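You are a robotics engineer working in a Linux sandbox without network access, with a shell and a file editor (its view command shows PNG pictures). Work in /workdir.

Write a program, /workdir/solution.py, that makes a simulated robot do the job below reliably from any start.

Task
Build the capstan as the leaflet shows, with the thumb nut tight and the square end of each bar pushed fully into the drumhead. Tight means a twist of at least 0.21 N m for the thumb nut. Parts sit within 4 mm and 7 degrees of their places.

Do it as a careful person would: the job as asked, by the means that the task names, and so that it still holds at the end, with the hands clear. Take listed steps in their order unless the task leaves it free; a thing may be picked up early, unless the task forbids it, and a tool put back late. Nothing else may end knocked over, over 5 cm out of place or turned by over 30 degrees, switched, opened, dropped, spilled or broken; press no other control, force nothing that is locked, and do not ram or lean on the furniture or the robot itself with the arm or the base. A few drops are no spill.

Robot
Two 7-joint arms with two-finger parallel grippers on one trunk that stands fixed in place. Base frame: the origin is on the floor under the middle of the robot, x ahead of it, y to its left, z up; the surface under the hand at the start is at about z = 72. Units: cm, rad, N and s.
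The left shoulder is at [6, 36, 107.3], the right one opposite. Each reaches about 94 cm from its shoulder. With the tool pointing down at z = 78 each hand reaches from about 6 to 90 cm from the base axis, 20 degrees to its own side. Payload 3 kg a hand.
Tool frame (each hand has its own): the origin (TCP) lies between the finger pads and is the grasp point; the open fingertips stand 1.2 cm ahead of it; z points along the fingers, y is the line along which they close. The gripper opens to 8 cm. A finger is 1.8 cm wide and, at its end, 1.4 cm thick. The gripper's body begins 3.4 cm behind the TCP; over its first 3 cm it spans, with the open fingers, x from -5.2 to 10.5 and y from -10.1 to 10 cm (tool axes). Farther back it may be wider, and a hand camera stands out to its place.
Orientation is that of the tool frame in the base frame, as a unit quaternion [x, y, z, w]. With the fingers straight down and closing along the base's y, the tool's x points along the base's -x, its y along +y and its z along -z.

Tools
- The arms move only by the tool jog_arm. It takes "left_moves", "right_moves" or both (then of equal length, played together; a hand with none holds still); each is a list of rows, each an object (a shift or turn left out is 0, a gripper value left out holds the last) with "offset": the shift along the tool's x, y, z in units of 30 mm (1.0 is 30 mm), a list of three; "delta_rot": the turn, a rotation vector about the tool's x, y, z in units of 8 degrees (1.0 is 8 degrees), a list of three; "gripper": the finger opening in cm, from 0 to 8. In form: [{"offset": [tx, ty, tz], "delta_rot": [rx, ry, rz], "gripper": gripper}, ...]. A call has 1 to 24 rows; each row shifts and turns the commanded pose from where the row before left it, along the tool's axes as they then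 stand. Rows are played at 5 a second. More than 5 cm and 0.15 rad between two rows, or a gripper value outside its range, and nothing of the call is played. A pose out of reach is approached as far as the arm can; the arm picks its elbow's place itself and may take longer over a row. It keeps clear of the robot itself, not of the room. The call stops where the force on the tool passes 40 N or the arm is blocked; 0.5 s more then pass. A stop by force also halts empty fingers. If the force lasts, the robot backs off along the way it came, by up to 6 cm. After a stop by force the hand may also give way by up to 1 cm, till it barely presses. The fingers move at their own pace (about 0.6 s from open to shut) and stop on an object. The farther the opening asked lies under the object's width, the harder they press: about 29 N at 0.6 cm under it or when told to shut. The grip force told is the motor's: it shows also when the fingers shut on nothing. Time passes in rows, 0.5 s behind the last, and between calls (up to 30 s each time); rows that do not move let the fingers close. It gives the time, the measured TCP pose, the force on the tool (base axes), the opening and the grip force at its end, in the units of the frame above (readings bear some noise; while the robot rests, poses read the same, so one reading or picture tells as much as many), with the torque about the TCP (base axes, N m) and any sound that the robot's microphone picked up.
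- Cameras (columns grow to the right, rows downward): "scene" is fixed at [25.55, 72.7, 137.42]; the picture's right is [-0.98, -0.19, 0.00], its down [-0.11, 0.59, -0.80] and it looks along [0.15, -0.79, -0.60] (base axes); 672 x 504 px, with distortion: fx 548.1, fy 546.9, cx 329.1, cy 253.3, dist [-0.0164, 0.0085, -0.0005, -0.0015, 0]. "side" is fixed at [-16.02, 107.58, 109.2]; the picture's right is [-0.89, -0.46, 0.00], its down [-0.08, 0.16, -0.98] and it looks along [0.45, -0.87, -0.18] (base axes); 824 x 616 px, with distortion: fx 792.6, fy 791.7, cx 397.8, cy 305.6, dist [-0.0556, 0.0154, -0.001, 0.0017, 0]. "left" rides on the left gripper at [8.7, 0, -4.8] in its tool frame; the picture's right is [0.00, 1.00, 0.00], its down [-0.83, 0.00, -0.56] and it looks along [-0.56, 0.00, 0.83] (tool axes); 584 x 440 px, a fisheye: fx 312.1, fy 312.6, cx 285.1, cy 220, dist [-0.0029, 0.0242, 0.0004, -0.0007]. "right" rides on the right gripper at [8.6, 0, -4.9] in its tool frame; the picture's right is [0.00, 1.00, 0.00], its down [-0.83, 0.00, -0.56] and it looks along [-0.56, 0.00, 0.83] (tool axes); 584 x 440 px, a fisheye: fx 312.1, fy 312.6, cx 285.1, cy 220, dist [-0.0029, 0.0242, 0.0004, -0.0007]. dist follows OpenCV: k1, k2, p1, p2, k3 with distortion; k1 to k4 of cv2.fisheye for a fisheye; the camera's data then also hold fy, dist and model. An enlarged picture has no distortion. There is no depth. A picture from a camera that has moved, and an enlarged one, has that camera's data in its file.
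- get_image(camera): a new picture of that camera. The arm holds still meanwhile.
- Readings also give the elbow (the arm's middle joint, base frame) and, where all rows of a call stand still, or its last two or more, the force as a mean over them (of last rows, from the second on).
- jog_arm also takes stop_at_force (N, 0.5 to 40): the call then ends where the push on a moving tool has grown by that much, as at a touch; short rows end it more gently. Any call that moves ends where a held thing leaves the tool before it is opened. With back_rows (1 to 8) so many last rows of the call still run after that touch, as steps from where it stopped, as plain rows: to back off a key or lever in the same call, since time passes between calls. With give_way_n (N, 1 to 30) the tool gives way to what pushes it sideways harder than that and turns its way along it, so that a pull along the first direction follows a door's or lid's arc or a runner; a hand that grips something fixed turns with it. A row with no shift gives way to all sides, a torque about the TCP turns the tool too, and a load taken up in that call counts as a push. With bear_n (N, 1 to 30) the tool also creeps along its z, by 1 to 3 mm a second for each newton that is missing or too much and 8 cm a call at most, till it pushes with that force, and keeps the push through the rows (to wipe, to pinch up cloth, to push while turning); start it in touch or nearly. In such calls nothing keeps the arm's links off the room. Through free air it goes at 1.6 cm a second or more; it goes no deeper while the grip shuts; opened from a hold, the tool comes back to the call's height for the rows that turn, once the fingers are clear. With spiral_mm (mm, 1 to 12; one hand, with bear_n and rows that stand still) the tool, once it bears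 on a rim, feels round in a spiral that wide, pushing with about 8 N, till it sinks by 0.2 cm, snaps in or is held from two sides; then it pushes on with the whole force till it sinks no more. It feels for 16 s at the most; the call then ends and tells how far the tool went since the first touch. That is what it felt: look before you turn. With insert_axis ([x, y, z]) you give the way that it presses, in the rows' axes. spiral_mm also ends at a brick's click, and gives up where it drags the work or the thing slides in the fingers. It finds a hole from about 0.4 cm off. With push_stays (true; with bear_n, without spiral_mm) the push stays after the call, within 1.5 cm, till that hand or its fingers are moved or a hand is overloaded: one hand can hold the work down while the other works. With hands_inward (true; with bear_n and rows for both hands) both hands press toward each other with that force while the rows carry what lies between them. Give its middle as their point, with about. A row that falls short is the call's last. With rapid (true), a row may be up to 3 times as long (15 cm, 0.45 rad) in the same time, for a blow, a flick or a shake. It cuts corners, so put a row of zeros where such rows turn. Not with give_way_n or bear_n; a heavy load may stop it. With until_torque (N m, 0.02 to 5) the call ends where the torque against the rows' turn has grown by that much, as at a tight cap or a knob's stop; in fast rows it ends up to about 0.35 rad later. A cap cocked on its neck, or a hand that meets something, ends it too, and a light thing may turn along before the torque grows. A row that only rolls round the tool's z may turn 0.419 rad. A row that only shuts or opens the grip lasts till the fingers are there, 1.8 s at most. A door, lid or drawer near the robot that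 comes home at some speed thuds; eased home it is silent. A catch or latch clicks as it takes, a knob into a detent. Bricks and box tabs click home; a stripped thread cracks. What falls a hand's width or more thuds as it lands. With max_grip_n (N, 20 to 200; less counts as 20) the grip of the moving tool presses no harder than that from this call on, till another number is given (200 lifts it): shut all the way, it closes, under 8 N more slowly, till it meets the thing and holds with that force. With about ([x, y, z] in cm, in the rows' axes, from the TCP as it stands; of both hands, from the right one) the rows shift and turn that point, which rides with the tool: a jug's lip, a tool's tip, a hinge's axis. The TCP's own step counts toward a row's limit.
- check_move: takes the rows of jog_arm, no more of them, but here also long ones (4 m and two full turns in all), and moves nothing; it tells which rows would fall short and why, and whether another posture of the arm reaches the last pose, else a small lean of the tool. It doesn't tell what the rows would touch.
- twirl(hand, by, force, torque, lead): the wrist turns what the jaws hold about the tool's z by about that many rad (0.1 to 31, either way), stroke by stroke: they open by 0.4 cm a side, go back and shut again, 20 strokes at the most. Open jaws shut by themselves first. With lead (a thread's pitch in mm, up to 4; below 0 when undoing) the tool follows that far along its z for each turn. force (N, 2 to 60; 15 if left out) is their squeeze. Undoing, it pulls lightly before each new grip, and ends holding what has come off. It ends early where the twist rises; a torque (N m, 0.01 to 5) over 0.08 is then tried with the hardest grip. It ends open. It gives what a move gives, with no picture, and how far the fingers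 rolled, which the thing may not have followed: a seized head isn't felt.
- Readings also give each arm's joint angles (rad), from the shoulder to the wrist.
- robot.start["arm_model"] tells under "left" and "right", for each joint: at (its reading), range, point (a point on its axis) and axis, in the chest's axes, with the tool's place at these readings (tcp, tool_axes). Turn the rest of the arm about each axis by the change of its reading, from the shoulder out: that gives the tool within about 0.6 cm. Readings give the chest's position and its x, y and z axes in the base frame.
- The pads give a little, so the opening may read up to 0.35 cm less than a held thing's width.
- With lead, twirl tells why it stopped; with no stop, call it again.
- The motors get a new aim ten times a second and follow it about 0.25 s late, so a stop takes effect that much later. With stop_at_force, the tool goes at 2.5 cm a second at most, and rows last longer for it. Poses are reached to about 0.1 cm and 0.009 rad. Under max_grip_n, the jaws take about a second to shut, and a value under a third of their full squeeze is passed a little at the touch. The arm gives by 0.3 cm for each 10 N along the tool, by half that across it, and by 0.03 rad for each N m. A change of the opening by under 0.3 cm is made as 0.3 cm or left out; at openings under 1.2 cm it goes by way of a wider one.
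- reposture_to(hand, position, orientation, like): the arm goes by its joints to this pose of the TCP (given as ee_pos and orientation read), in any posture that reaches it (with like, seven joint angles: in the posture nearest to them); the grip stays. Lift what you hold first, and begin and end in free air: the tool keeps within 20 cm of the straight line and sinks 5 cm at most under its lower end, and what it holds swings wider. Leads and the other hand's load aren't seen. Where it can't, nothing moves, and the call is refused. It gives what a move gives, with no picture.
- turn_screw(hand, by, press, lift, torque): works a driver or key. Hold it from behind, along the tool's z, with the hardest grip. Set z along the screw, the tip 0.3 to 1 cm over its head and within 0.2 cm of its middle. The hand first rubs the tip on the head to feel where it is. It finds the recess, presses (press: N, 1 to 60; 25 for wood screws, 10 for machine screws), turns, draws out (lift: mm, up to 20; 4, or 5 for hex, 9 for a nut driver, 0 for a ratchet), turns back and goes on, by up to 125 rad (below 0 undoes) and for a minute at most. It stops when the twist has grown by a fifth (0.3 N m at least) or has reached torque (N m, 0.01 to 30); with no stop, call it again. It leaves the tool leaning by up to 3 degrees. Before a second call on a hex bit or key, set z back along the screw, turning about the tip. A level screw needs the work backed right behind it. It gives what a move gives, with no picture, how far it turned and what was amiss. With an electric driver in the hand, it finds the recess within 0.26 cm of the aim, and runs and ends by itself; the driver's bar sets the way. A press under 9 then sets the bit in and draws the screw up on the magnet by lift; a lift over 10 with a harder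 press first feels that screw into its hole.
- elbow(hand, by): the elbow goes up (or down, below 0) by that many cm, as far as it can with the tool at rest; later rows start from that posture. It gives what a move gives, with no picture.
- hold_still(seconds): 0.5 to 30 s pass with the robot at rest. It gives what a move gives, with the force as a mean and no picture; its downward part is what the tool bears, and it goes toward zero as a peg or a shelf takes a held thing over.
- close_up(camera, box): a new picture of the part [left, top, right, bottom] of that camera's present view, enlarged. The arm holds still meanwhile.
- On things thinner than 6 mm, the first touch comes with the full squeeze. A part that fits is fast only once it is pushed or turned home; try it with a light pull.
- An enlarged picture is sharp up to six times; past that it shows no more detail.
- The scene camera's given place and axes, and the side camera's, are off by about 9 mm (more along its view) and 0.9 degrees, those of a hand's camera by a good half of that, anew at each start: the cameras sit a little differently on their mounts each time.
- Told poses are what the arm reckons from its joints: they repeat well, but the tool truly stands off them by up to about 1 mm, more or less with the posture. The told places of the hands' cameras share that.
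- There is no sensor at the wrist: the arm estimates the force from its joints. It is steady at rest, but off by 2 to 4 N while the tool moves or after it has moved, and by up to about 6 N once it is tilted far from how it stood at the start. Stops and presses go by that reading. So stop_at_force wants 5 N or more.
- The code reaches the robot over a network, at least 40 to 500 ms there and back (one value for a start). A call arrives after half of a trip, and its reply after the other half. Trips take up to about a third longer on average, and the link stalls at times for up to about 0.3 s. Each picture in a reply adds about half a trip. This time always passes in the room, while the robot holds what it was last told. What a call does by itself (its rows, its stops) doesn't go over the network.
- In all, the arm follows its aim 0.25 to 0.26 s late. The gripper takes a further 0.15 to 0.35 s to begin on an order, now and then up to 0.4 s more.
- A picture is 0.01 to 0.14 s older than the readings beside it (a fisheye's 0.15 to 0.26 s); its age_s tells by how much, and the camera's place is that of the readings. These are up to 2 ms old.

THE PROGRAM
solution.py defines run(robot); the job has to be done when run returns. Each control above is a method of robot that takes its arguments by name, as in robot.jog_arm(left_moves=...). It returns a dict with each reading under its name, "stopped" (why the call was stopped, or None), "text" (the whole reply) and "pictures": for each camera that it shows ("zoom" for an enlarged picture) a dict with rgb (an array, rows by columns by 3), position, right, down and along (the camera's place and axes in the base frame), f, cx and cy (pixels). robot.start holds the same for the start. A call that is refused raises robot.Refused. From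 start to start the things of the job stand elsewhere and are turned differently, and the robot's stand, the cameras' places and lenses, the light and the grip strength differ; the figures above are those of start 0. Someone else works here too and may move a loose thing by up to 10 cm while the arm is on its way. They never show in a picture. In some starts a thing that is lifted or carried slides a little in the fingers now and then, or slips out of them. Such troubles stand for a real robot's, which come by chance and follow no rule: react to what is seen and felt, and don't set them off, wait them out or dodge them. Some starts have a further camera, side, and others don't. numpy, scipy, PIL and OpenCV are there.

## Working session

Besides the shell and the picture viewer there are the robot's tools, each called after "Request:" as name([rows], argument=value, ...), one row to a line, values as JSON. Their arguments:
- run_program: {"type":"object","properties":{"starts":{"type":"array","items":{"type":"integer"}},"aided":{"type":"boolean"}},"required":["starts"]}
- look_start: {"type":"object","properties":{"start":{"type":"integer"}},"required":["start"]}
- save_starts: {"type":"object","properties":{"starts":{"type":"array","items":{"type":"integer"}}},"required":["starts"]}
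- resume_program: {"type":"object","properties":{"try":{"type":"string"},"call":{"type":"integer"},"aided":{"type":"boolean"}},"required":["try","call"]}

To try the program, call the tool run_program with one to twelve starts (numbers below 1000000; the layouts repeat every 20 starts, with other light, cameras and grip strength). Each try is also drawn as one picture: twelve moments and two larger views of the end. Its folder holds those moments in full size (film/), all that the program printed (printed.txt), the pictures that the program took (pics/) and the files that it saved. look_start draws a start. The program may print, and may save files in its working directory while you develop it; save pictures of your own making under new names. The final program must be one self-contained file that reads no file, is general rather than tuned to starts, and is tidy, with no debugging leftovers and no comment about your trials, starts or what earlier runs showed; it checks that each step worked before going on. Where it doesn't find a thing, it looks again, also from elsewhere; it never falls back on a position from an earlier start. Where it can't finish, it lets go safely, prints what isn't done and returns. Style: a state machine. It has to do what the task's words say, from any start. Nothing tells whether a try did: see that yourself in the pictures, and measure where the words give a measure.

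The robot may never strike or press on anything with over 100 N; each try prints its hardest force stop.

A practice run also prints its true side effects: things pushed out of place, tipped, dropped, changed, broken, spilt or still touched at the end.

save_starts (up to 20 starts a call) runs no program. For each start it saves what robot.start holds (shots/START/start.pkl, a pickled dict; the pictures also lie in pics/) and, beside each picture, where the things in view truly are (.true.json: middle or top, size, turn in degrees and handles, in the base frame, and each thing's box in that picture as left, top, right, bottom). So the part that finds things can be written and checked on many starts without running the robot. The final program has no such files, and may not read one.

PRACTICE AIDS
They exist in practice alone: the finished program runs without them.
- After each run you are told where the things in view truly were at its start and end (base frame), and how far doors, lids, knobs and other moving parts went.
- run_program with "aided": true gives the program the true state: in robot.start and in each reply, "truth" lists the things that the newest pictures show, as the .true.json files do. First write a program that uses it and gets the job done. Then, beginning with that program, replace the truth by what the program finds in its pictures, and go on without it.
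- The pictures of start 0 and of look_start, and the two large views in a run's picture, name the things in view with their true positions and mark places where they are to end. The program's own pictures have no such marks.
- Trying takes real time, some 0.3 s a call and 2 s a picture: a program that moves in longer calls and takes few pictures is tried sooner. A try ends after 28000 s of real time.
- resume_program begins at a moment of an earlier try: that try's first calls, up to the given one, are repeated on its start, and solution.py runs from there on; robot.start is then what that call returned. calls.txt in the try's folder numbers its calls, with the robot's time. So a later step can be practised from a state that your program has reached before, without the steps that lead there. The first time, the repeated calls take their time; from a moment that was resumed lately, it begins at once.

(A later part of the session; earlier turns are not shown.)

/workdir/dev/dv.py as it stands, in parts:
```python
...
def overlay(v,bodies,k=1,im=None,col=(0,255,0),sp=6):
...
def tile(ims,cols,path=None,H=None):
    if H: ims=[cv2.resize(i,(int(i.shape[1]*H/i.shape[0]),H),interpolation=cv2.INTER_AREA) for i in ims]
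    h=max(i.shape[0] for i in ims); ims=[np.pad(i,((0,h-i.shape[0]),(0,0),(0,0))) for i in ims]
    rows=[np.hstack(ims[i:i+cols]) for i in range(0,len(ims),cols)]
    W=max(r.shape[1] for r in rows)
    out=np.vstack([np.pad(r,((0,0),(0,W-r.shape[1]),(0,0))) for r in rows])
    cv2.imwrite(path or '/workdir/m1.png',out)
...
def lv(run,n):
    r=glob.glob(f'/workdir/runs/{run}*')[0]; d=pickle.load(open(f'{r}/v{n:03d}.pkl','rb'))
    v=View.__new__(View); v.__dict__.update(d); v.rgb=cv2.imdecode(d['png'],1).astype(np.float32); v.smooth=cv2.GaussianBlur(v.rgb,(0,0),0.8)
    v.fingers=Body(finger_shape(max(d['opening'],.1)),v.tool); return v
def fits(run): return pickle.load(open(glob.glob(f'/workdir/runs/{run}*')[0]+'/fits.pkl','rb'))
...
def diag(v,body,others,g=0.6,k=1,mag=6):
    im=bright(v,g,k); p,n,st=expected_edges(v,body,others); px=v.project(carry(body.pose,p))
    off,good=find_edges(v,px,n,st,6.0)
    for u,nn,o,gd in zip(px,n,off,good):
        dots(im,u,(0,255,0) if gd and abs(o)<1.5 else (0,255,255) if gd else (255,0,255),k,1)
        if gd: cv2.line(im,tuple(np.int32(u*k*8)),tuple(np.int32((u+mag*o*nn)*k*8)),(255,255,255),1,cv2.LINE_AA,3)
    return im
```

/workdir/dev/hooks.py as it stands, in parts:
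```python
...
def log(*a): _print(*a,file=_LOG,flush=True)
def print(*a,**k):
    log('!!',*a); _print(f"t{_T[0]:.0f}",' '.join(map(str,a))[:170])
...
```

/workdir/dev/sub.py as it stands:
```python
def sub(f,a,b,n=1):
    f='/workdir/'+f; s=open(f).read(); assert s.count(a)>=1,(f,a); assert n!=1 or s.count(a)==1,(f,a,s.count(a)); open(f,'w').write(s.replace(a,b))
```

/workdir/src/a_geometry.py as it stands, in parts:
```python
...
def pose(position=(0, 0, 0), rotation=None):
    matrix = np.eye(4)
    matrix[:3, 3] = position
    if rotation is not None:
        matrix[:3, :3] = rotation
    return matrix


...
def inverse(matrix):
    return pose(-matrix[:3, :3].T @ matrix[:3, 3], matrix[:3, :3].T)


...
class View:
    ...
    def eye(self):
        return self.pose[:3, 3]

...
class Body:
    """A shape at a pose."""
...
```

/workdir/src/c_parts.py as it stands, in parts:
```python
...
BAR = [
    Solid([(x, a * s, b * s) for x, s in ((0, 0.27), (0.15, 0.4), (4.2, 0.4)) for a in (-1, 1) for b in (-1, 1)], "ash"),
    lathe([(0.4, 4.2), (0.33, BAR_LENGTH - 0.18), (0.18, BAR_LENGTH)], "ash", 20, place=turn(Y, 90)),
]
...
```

View /workdir/m1.png

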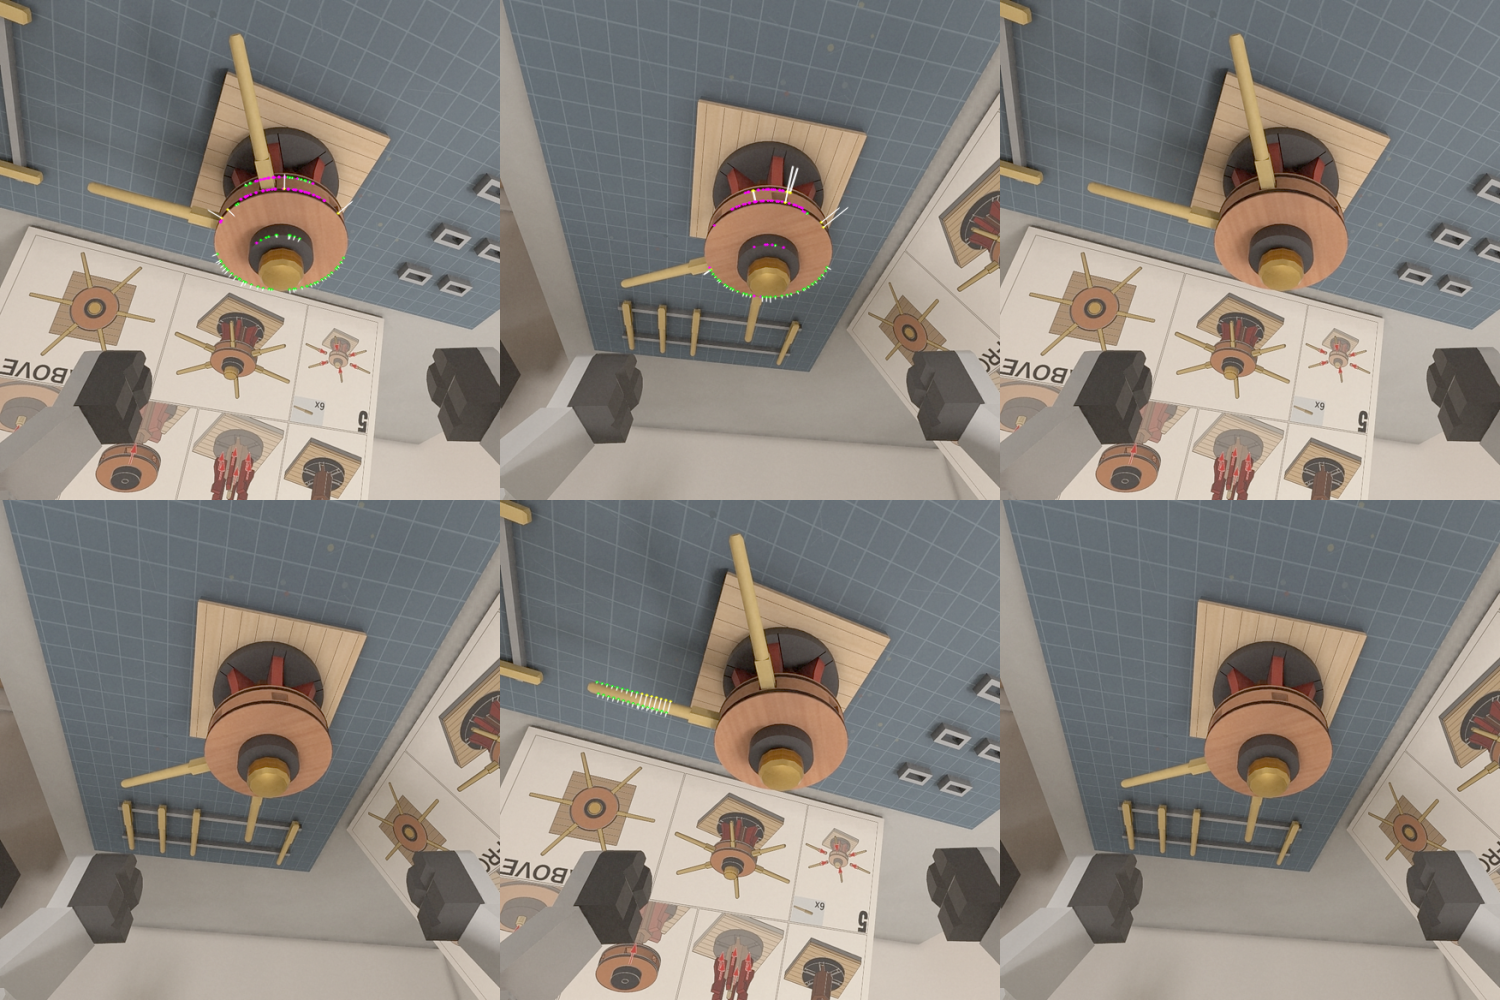

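```bash
cd /workdir; python3 -c "
exec(open('dev/dv.py').read())
F=fits('031_start23')
print(['%.0e'%np.abs(f[3][:3,:3].T@f[3][:3,:3]-np.eye(3)).max() for f in F if f[0]=='BARREL'])
"
```

```text
['2e-16', '7e-20', '2e-16', '2e-16', '8e-16', '7e-16', '6e-16', '2e-15', '6e-15', '2e-14', '6e-14', '2e-13', '5e-13', '1e-12', '4e-12', '1e-11', '4e-11', '1e-10', '4e-10', '1e-09', '3e-09', '1e-08', '3e-08', '9e-08', '3e-07', '8e-07', '2e-06', '7e-06', '2e-05', '6e-05', '2e-04', '6e-04', '2e-03', '5e-03', '2e-02', '2e-02', '2e-02', '5e-02', '5e-02', '1e-16', '1e-16', '2e-16', '7e-16', '6e-16', '8e-16', '2e-15', '2e-15', '2e-15', '2e-15', '2e-15', '7e-15', '7e-15', '7e-15', '2e-14', '2e-14', '2e-14', '2e-14', '2e-14', '6e-14', '6e-14', '6e-14', '2e-13', '2e-13', '2e-13', '2e-13', '2e-13', '6e-13', '6e-13', '6e-13']
```

```bash
cd /workdir; python3 - <<'E'
exec(open('dev/sub.py').read())
sub('src/a_geometry.py','''    return pose(-matrix[:3, :3].T @ matrix[:3, 3], matrix[:3, :3].T)
''','''    return np.linalg.inv(matrix)
''')
E
for s in 20 27 30 25 28; do echo == $s; grep -B1 "hold \[" runs/031_start$s/log.txt | grep -A1 "BAR \[" | grep -v "^--" | paste - - | cut -c1-170 | head -12; done
```

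```text
== 20
  refit#95 BAR [93] share 0.76 at [46.77 -5.46 88.79] d [0.05 0.03 0.01] [ 0.  -0.1  0.1]	   hold [0.08 0.02 0.04] [ 0.1 -0.3 -0.2]
  refit#103 BAR [99] share 0.31 at [52.62 -4.52 88.42] d [-0.06  0.03 -0.36] [ 0.1 -0.   0.1]	   hold [-0.03 -0.06 -0.3 ] [-0.3  0.1  0.2]
  refit#122 BAR [109] share 0.46 at [42.99  0.75 88.75] d [-0.01  0.02 -0.  ] [0.  0.1 0.2]	   hold [-0.06 -0.04  0.04] [0.  0.3 0.2]
  refit#130 BAR [115] share 0.61 at [46.7   5.44 88.75] d [0.03 0.06 0.02] [0.  0.6 0. ]	   hold [ 0.09  0.   -0.02] [ 0.   0.2 -0. ]
  refit#138 BAR [121] share 0.32 at [54.77  0.89 88.69] d [-0.01  0.   -0.01] [ 0.  -0.2  0.3]	   hold [ 0.02 -0.08  0.01] [ 0.1 -0.2  0.3]
  refit#146 BAR [127] share 0.56 at [45.31 -4.54 88.74] d [ 0.03  0.02 -0.01] [ 0.  -0.1  0.2]	   hold [ 0.03  0.01 -0.03] [-0.2 -0.2 -0. ]
== 27
  refit#86 BAR [84] share 0.70 at [56.64 10.54 88.73] d [-0.    0.07 -0.01] [ 0.1 -0.2 -0.1]	   hold [-0.02 -0.01 -0.07] [-0.1 -0.1  0. ]
  refit#94 BAR [90] share 0.30 at [62.51  0.49 87.91] d [ 0.01  0.05 -0.84] [ 0.1 -0.  -0.1]	   hold [-0.   -0.06 -0.79] [-0.1  0.   0.2]
  refit#99 BAR [94] share 0.32 at [62.6   0.36 87.71] d [ 0.11 -0.01 -0.58] [ 0.  -8.2  0.3]	   hold [ 0.11 -0.07 -1.37] [-0.1 -8.1  0.5]
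  refit#134 BAR [112] share 0.80 at [56.43 -0.45 88.78] d [-0.01  0.05  0.  ] [ 0.  -0.3  0.1]	   hold [0.04 0.02 0.01] [ 0.1 -0.5 -0.2]
  refit#142 BAR [119] share 0.63 at [53.03  5.77 88.73] d [-0.01  0.04  0.  ] [ 0.1 -0.3  0.3]	   hold [ 0.   -0.03 -0.01] [-0.2 -0.1  0.3]
  refit#150 BAR [125] share 0.51 at [62.27  0.31 88.75] d [0.01 0.05 0.02] [ 0.1 -0.   0.1]	   hold [ 0.03 -0.02  0.06] [0.1 0.2 0.1]
  refit#155 BAR [129] share 0.49 at [61.72 -0.12 88.77] d [0.01 0.02 0.01] [ 0.   0.5 -0. ]	   hold [0.04 0.01 0.07] [0.1 0.7 0. ]
  refit#164 BAR [137] share 0.66 at [64.52  5.78 88.77] d [0.05 0.03 0.05] [ 0.  -0.1  0.1]	   hold [0.06 0.   0.  ] [ 0.2 -0.1  0.1]
== 30
  refit#86 BAR [84] share 0.65 at [48.16  0.84 88.33] d [ 0.01 -0.01 -0.37] [ 0.  -1.8  0.2]	   hold [ 0.03  0.01 -0.41] [-0.3 -2.   0. ]
  refit#91 BAR [88] share 0.63 at [48.19  0.89 88.54] d [0.02 0.   0.01] [-0.  -0.1 -0.1]	   hold [ 0.05  0.02 -0.4 ] [-0.3 -2.1 -0.1]
  refit#96 BAR [92] share 0.57 at [48.27  0.84 88.55] d [-0.01  0.    0.  ] [ 0.  -1.6 -0. ]	   hold [ 0.04  0.02 -0.4 ] [-0.3 -3.7 -0.1]
  refit#101 BAR [96] share 0.79 at [45.66  9.05 75.38] d [-0.01 -0.01  0.06] [-0.   0.1  0.1]	   hold [ 0.02  0.01 -0.34] [-0.3 -3.6 -0. ]
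  refit#105 BAR [100] share 0.64 at [50.45  4.66 88.27] d [ 0.04 -0.03 -0.04] [-0.1 -0.2 -0. ]	   hold [ 0.05  0.   -0.06] [-0.2 -0.2 -0.1]
== 25
  refit#98 BAR [96] share 0.61 at [55.35  5.53 88.74] d [-0.02  0.02 -0.03] [ 0.  -0.2  0.3]	   hold [-0.04 -0.01  0.01] [0.  0.1 0.4]
  refit#106 BAR [102] share 0.58 at [56.63  4.72 88.69] d [-0.03  0.   -0.03] [0.  0.2 0.4]	   hold [-0.04 -0.   -0.05] [-0.1  0.3  0.4]
  refit#125 BAR [113] share 0.59 at [53.22 10.7  88.77] d [-0.05 -0.03  0.03] [ 0.  -0.1  0.6]	   hold [0.01 0.02 0.04] [-0.1  0.   0.4]
  refit#133 BAR [119] share 0.37 at [62.43  5.42 88.68] d [ 0.   -0.02 -0.  ] [-0.   0.4 -0.2]	   hold [ 0.04  0.07 -0.03] [-0.1  0.1 -0. ]
  refit#141 BAR [125] share 0.56 at [56.63  4.68 88.79] d [-0.03 -0.02 -0.01] [0.  0.1 0.8]	   hold [ 0.01 -0.01 -0.02] [-0.1 -0.2  0.6]
  refit#146 BAR [129] share 0.55 at [56.65  4.66 88.72] d [ 0.02  0.01 -0.02] [-0.  -0.  -0.1]	   hold [ 0.03 -0.   -0.04] [-0.1 -0.2  0.5]
  refit#151 BAR [133] share 0.56 at [56.67  4.7  88.72] d [ 0.01 -0.   -0.  ] [-0.  -0.1  0. ]	   hold [ 0.04 -0.   -0.04] [-0.1 -0.3  0.5]
  refit#158 BAR [139] share 0.60 at [56.72  4.61 88.74] d [ 0.01 -0.01 -0.03] [-0.   0.1  0.1]	   hold [ 0.05 -0.02 -0.07] [-0.1 -0.2  0.6]
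  refit#163 BAR [143] share 0.57 at [56.71  4.63 88.68] d [-0.01  0.   -0.02] [-0.  -0.7 -0. ]	   hold [ 0.04 -0.01 -0.09] [-0.1 -0.9  0.6]
  refit#170 BAR [149] share 0.56 at [56.74  4.7  88.68] d [ 0.02 -0.01  0.01] [-0.   0.2  0.1]	   hold [ 0.06 -0.02 -0.08] [-0.1 -0.7  0.6]
  refit#175 BAR [153] share 0.57 at [56.75  4.76 88.76] d [-0.01  0.01  0.02] [-0.  -1.2 -0.1]	   hold [ 0.04 -0.02 -0.06] [-0.1 -1.9  0.6]
  refit#180 BAR [157] share 0.72 at [59.25 -8.82 75.38] d [0.02 0.01 0.03] [ 0.   0.6 -0. ]	   hold [ 0.06 -0.01 -0.03] [-0.1 -1.3  0.5]
== 28
  refit#86 BAR [84] share 0.83 at [46.72 -0.33 88.74] d [-0.01 -0.03 -0.03] [-0.  -0.4  0.3]	   hold [ 0.05 -0.   -0.01] [ 0.1 -0.3 -0. ]
  refit#94 BAR [90] share 0.60 at [43.13  5.85 88.88] d [ 0.04 -0.04  0.08] [-0.1  0.3 -0.2]	   hold [0.04 0.   0.14] [0.2 0.4 0. ]
  refit#128 BAR [108] share 0.56 at [45.36  0.5  88.67] d [ 0.01 -0.03 -0.06] [-0.1 -0.6 -0.3]	   hold [ 0.05  0.02 -0.08] [ 0.1 -0.4 -0.1]
  refit#136 BAR [114] share 0.54 at [52.6   0.49 88.82] d [ 0.01  0.06 -0.01] [ 0.  -0.2 -0.2]	   hold [-0.03 -0.03  0.03] [ 0.2 -0.4  0. ]
  refit#144 BAR [120] share 0.58 at [54.72  5.98 88.77] d [0.01 0.02 0.01] [ 0.  -0.2 -0.1]	   hold [ 0.07 -0.02 -0.01] [ 0.1 -0.4  0.1]
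  refit#152 BAR [126] share 0.72 at [46.76 10.48 88.87] d [ 0.04 -0.02  0.02] [-0.  -0.3 -0.1]	   hold [ 0.13 -0.01  0.04] [ 0.1 -0.6  0.1]
```

```bash
cd /workdir; python3 -c "
exec(open('dev/dv.py').read())
ims=[]
for run,k in (('031_start20',103),('031_start20',138),('031_start27',94),('031_start27',99),('031_start30',86),('031_start25',133)):
    name,ns,p0,p1,r=fits(run)[k]; v=lv(run,ns[0])
    im=diag(v,Body(BAR,p0),[v.fingers]); overlay(v,[Body(BAR,p1)],im=im,col=(0,0,255),sp=12); ims.append(im); print(v.focal,v.rgb.shape)
tile(ims,3,H=584)"
```

```text
[490.3 490.3] (584, 584, 3)
[423.2 423.2] (584, 584, 3)
[453.4 453.4] (584, 584, 3)
[480.2 480.2] (584, 584, 3)
[422.1 422.1] (584, 584, 3)
[465.9 465.9] (584, 584, 3)
```

View /workdir/m1.png

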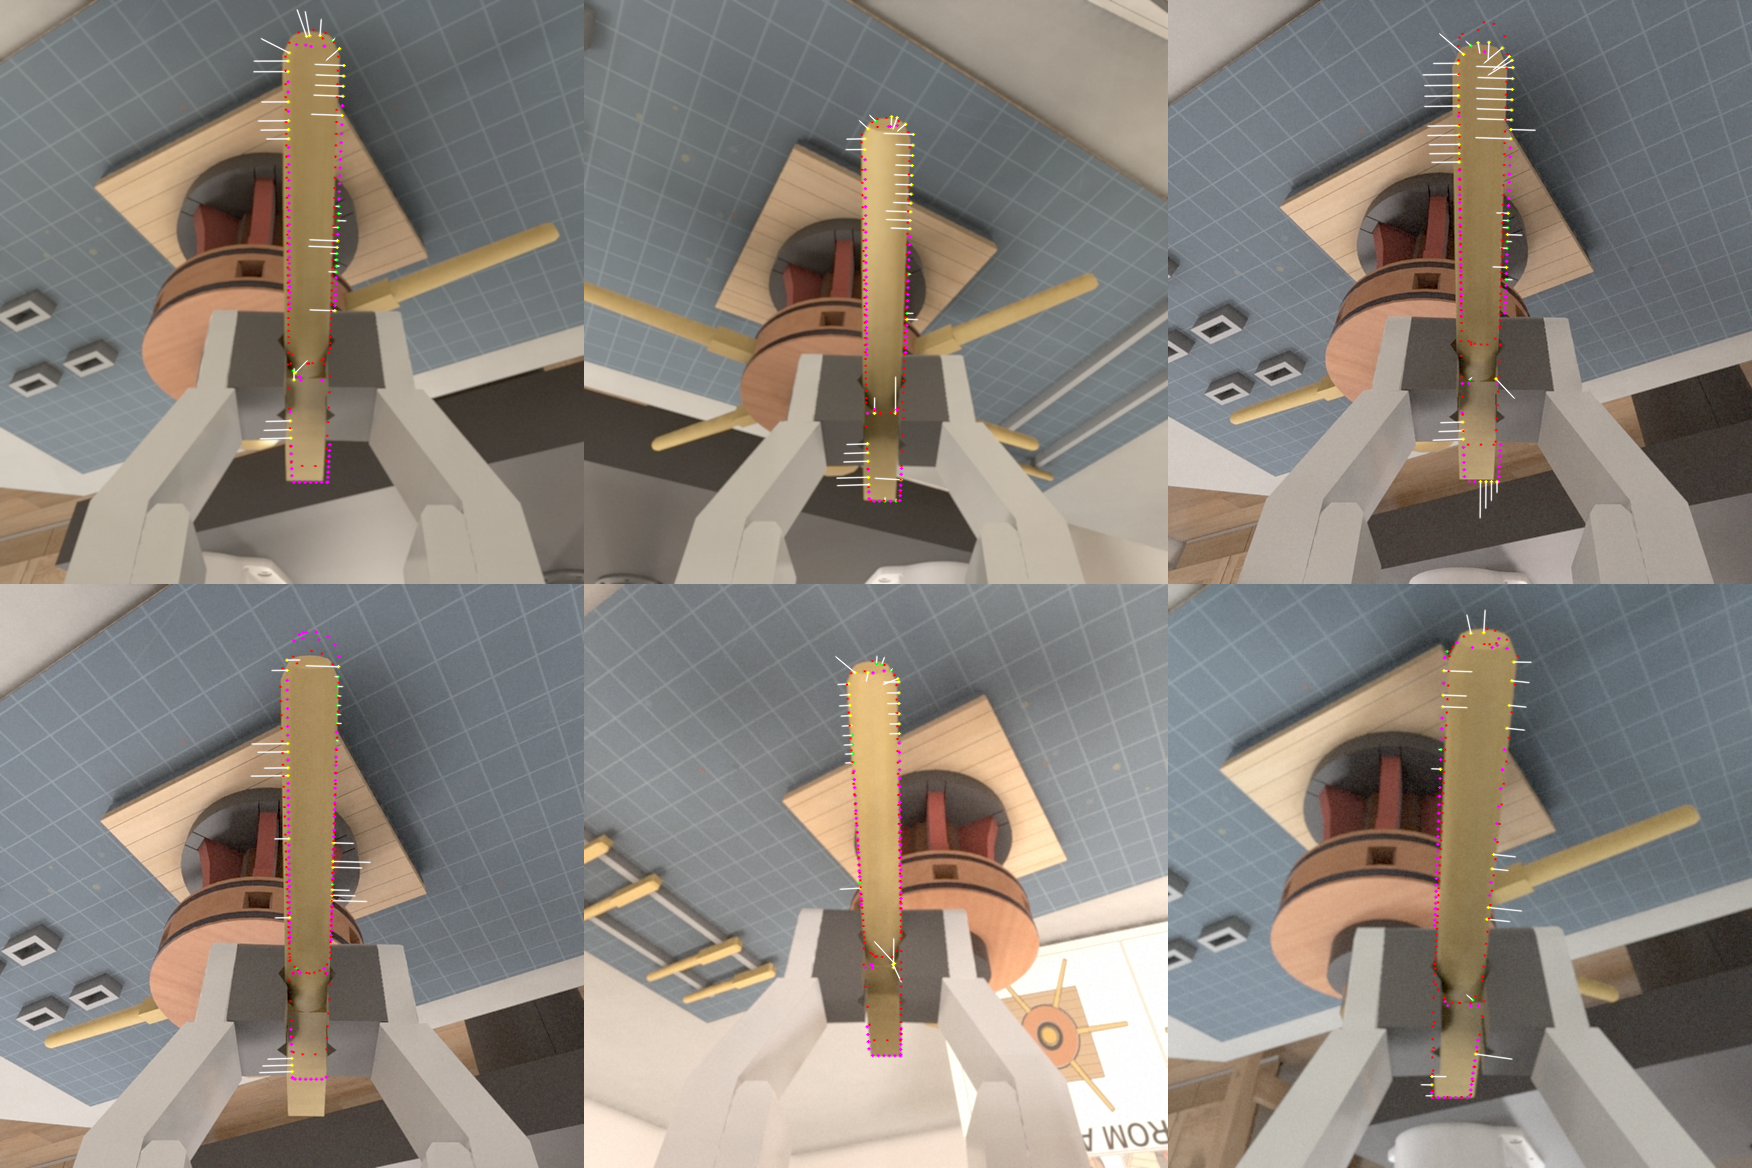

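```bash
cd /workdir; cat > dev/holds.py <<'E'
import re,glob,sys
for f in sorted(glob.glob(f'/workdir/runs/{sys.argv[1]}*/log.txt')):
    L=open(f).read().split('\n'); n=0; big=0
    for i,l in enumerate(L):
        if l.startswith('   hold'):
            v=[float(x) for x in re.findall(r'-?\d+\.\d*',l)]; n+=1
            m=re.search(r'refit#(\d+) (\w+) \[(\d+)\] share (\S+).* d (.*)',L[i-1])
            d=[float(x) for x in re.findall(r'-?\d+\.\d*',m[5])]
            if max(map(abs,d[:3]))>0.17 or max(map(abs,d[3:5]))>2: print(f.split('/')[-2],m[1],m[2],m[3],m[4],d,l.strip())
    print(f.split('/')[-2],n,'sightings')
E
python3 dev/holds.py 029; python3 dev/holds.py 031
```

```text
029_start20 16 sightings
029_start21 17 sightings
029_start22 16 sightings
029_start25 14 sightings
029_start27 14 sightings
029_start39 14 sightings
031_start20 103 BAR 99 0.31 [-0.06, 0.03, -0.36, 0.1, -0.0, 0.1] hold [-0.03 -0.06 -0.3 ] [-0.3  0.1  0.2]
031_start20 22 sightings
031_start23 27 WHELP 36 0.82 [0.09, -0.04, -0.37, -0.0, -0.6, 0.1] hold [ 0.12  0.02 -0.38] [ 0.1 -0.8  0.1]
031_start23 47 WHELP 54 0.66 [0.01, 0.03, -0.32, 0.2, 0.1, 0.1] hold [-0.04 -0.02 -0.24] [-0.2 -0.1 -0.1]
031_start23 119 BAR 105 0.41 [0.08, 0.01, -0.53, 0.0, -7.7, -0.1] hold [ 0.07  0.03 -0.57] [-0.3 -7.7 -0.3]
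031_start23 143 BAR 125 0.46 [-0.48, 0.0, 0.05, -0.0, -0.9, -0.1] hold [-0.43  0.03 -0.58] [-0.3 -9.6 -0.2]
031_start23 27 sightings
031_start24 25 sightings
031_start25 192 BAR 167 0.36 [-0.04, -0.01, -0.4, 0.0, -0.0, 0.5] hold [-0.12 -0.08 -0.37] [-0.3 -0.   0.7]
031_start25 197 BAR 171 0.44 [0.14, 0.01, -0.57, -0.0, -7.7, 0.4] hold [ 0.02 -0.08 -0.94] [-0.3 -7.8  1.1]
031_start25 202 BAR 175 0.43 [0.14, -0.0, -0.54, -0.1, -7.7, 0.0] hold [ 0.23 -0.08 -1.45] [ -0.4 -15.5   1.1]
031_start25 209 BAR 181 0.42 [-0.48, 0.02, 0.12, -0.1, -0.3, -0.3] hold [-0.26 -0.07 -1.46] [ -0.4 -15.8   0.8]
031_start25 36 sightings
031_start26 25 WHELP 31 0.77 [0.05, 0.0, -0.45, 0.1, 0.1, -0.0] hold [ 0.07 -0.03 -0.5 ] [-0.1  0.   0.3]
031_start26 70 WHELP 68 0.49 [0.52, 0.02, -0.04, 0.2, -0.1, 0.1] hold [0.5  0.   0.09] [0.1 0.3 0.3]
031_start26 92 WHELP 84 0.70 [0.24, -0.04, 0.02, -0.5, -1.2, -0.3] hold [ 0.41 -0.03  0.02] [-0.2 -1.7 -0.1]
031_start26 104 WHELP 96 0.70 [-0.27, 0.09, 0.02, 0.4, -1.2, 0.0] hold [-0.26  0.1  -0.03] [ 0.3 -1.1  0.1]
031_start26 116 WHELP 108 0.52 [-0.5, 0.06, 0.18, 0.2, 0.2, -0.1] hold [-0.44  0.09  0.28] [0.1 0.3 0.1]
031_start26 120 WHELP 112 0.74 [0.38, -0.05, -0.01, -0.3, 0.4, -0.2] hold [-0.06  0.03  0.26] [-0.2  0.6 -0.1]
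031_start26 122 WHELP 114 0.42 [-0.39, 0.05, 0.01, 0.1, -0.4, -0.1] hold [-0.46  0.09  0.27] [-0.   0.2 -0.2]
031_start26 126 WHELP 118 0.74 [0.32, -0.04, 0.01, -0.0, 0.9, 0.1] hold [-0.14  0.05  0.28] [-0.   1.1 -0.1]
031_start26 142 WHELP 134 0.84 [-0.04, -0.02, -0.32, -0.2, 0.2, -0.1] hold [ 0.03 -0.   -0.29] [ 0.1 -0.  -0. ]
031_start26 156 WHELP 148 0.84 [-0.25, 0.03, -0.25, 0.2, 1.3, 0.1] hold [-0.28  0.03 -0.24] [ 0.   2.  -0.2]
031_start26 31 sightings
031_start27 70 DRUMHEAD 70 0.66 [-0.05, -0.02, -0.25, -0.6, -0.3, -0.0] hold [-0.06  0.04 -0.28] [-0.3 -0.1  0.3]
031_start27 94 BAR 90 0.30 [0.01, 0.05, -0.84, 0.1, -0.0, -0.1] hold [-0.   -0.06 -0.79] [-0.1  0.   0.2]
031_start27 99 BAR 94 0.32 [0.11, -0.01, -0.58, 0.0, -8.2, 0.3] hold [ 0.11 -0.07 -1.37] [-0.1 -8.1  0.5]
031_start27 24 sightings
031_start28 22 sightings
031_start29 10 sightings
031_start30 29 WHELP 38 0.85 [0.08, 0.01, -0.28, 0.1, -1.0, 0.1] hold [ 0.1  -0.01 -0.32] [-0.2 -1.4  0.1]
031_start30 86 BAR 84 0.65 [0.01, -0.01, -0.37, 0.0, -1.8, 0.2] hold [ 0.03  0.01 -0.41] [-0.3 -2.   0. ]
031_start30 21 sightings
031_start31 144 BAR 127 0.67 [-0.04, -0.03, 0.49, -0.0, 5.7, 0.3] hold [ 0.03 -0.02  0.51] [-0.2  6.8  0.2]
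031_start31 32 sightings
031_start32 27 WHELP 36 0.91 [0.05, 0.07, -0.32, 0.1, -0.8, 0.0] hold [ 0.04 -0.02 -0.33] [-0.1 -1.   0. ]
031_start32 14 sightings
031_start39 168 BAR 141 0.62 [0.52, -0.0, 0.05, 0.0, -0.8, 0.1] hold [0.55 0.02 0.01] [ 0.2 -1.   0.1]
031_start39 205 BAR 175 0.73 [-0.48, -0.0, -0.01, -0.0, -0.3, 0.0] hold [0.02 0.02 0.21] [0.2 2.8 0. ]
031_start39 29 sightings
```

```bash
cd /workdir; ls; wc -l src/*.py dev/*.py; ls runs | tail -30
```

```text
dev
m1.png
m2.png
m3.png
m_scene.png
pics
runs
shots
solution.py
src
start0
   268 src/a_geometry.py
   153 src/b_fit.py
    64 src/c_parts.py
   186 src/d_search.py
   259 src/e_hand.py
   186 src/f_bench.py
   118 src/g_grips.py
   460 src/h_job.py
    40 dev/base0.py
    72 dev/dv.py
   160 dev/e_hand_old.py
   342 dev/g_job_old.py
   402 dev/h_job_old2.py
    10 dev/holds.py
   118 dev/hooks.py
     7 dev/kin.py
     8 dev/mont.py
     9 dev/res.py
    37 dev/shapefit.py
     3 dev/skip.py
     2 dev/sub.py
    19 dev/t1.py
    17 dev/t10.py
    25 dev/t11.py
    18 dev/t12.py
    31 dev/t13.py
    12 dev/t14.py
    13 dev/t15.py
    31 dev/t16.py
    16 dev/t17.py
    10 dev/t18.py
     7 dev/t19.py
    17 dev/t2.py
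    17 dev/t20.py
     9 dev/t21.py
    19 dev/t22.py
     7 dev/t23.py
     6 dev/t24.py
    13 dev/t25.py
    14 dev/t26.py
     7 dev/t27.py
     4 dev/t28.py
    18 dev/t29.py
    15 dev/t3.py
    19 dev/t30.py
    17 dev/t31.py
    15 dev/t32.py
    30 dev/t4.py
    21 dev/t5.py
    53 dev/t6.py
    22 dev/t7.py
    11 dev/t8.py
    27 dev/t9.py
    14 dev/x1.py
    15 dev/x2.py
    14 dev/x3.py
  3507 total
024_start1
025_start19
025_start2
026_start13
026_start19
026_start3
026_start4
026_start5
026_start8
027_start19
028_start19
029_start20
029_start21
029_start22
029_start25
029_start27
029_start39
030_start20
031_start20
031_start23
031_start24
031_start25
031_start26
031_start27
031_start28
031_start29
031_start30
031_start31
031_start32
031_start39
```

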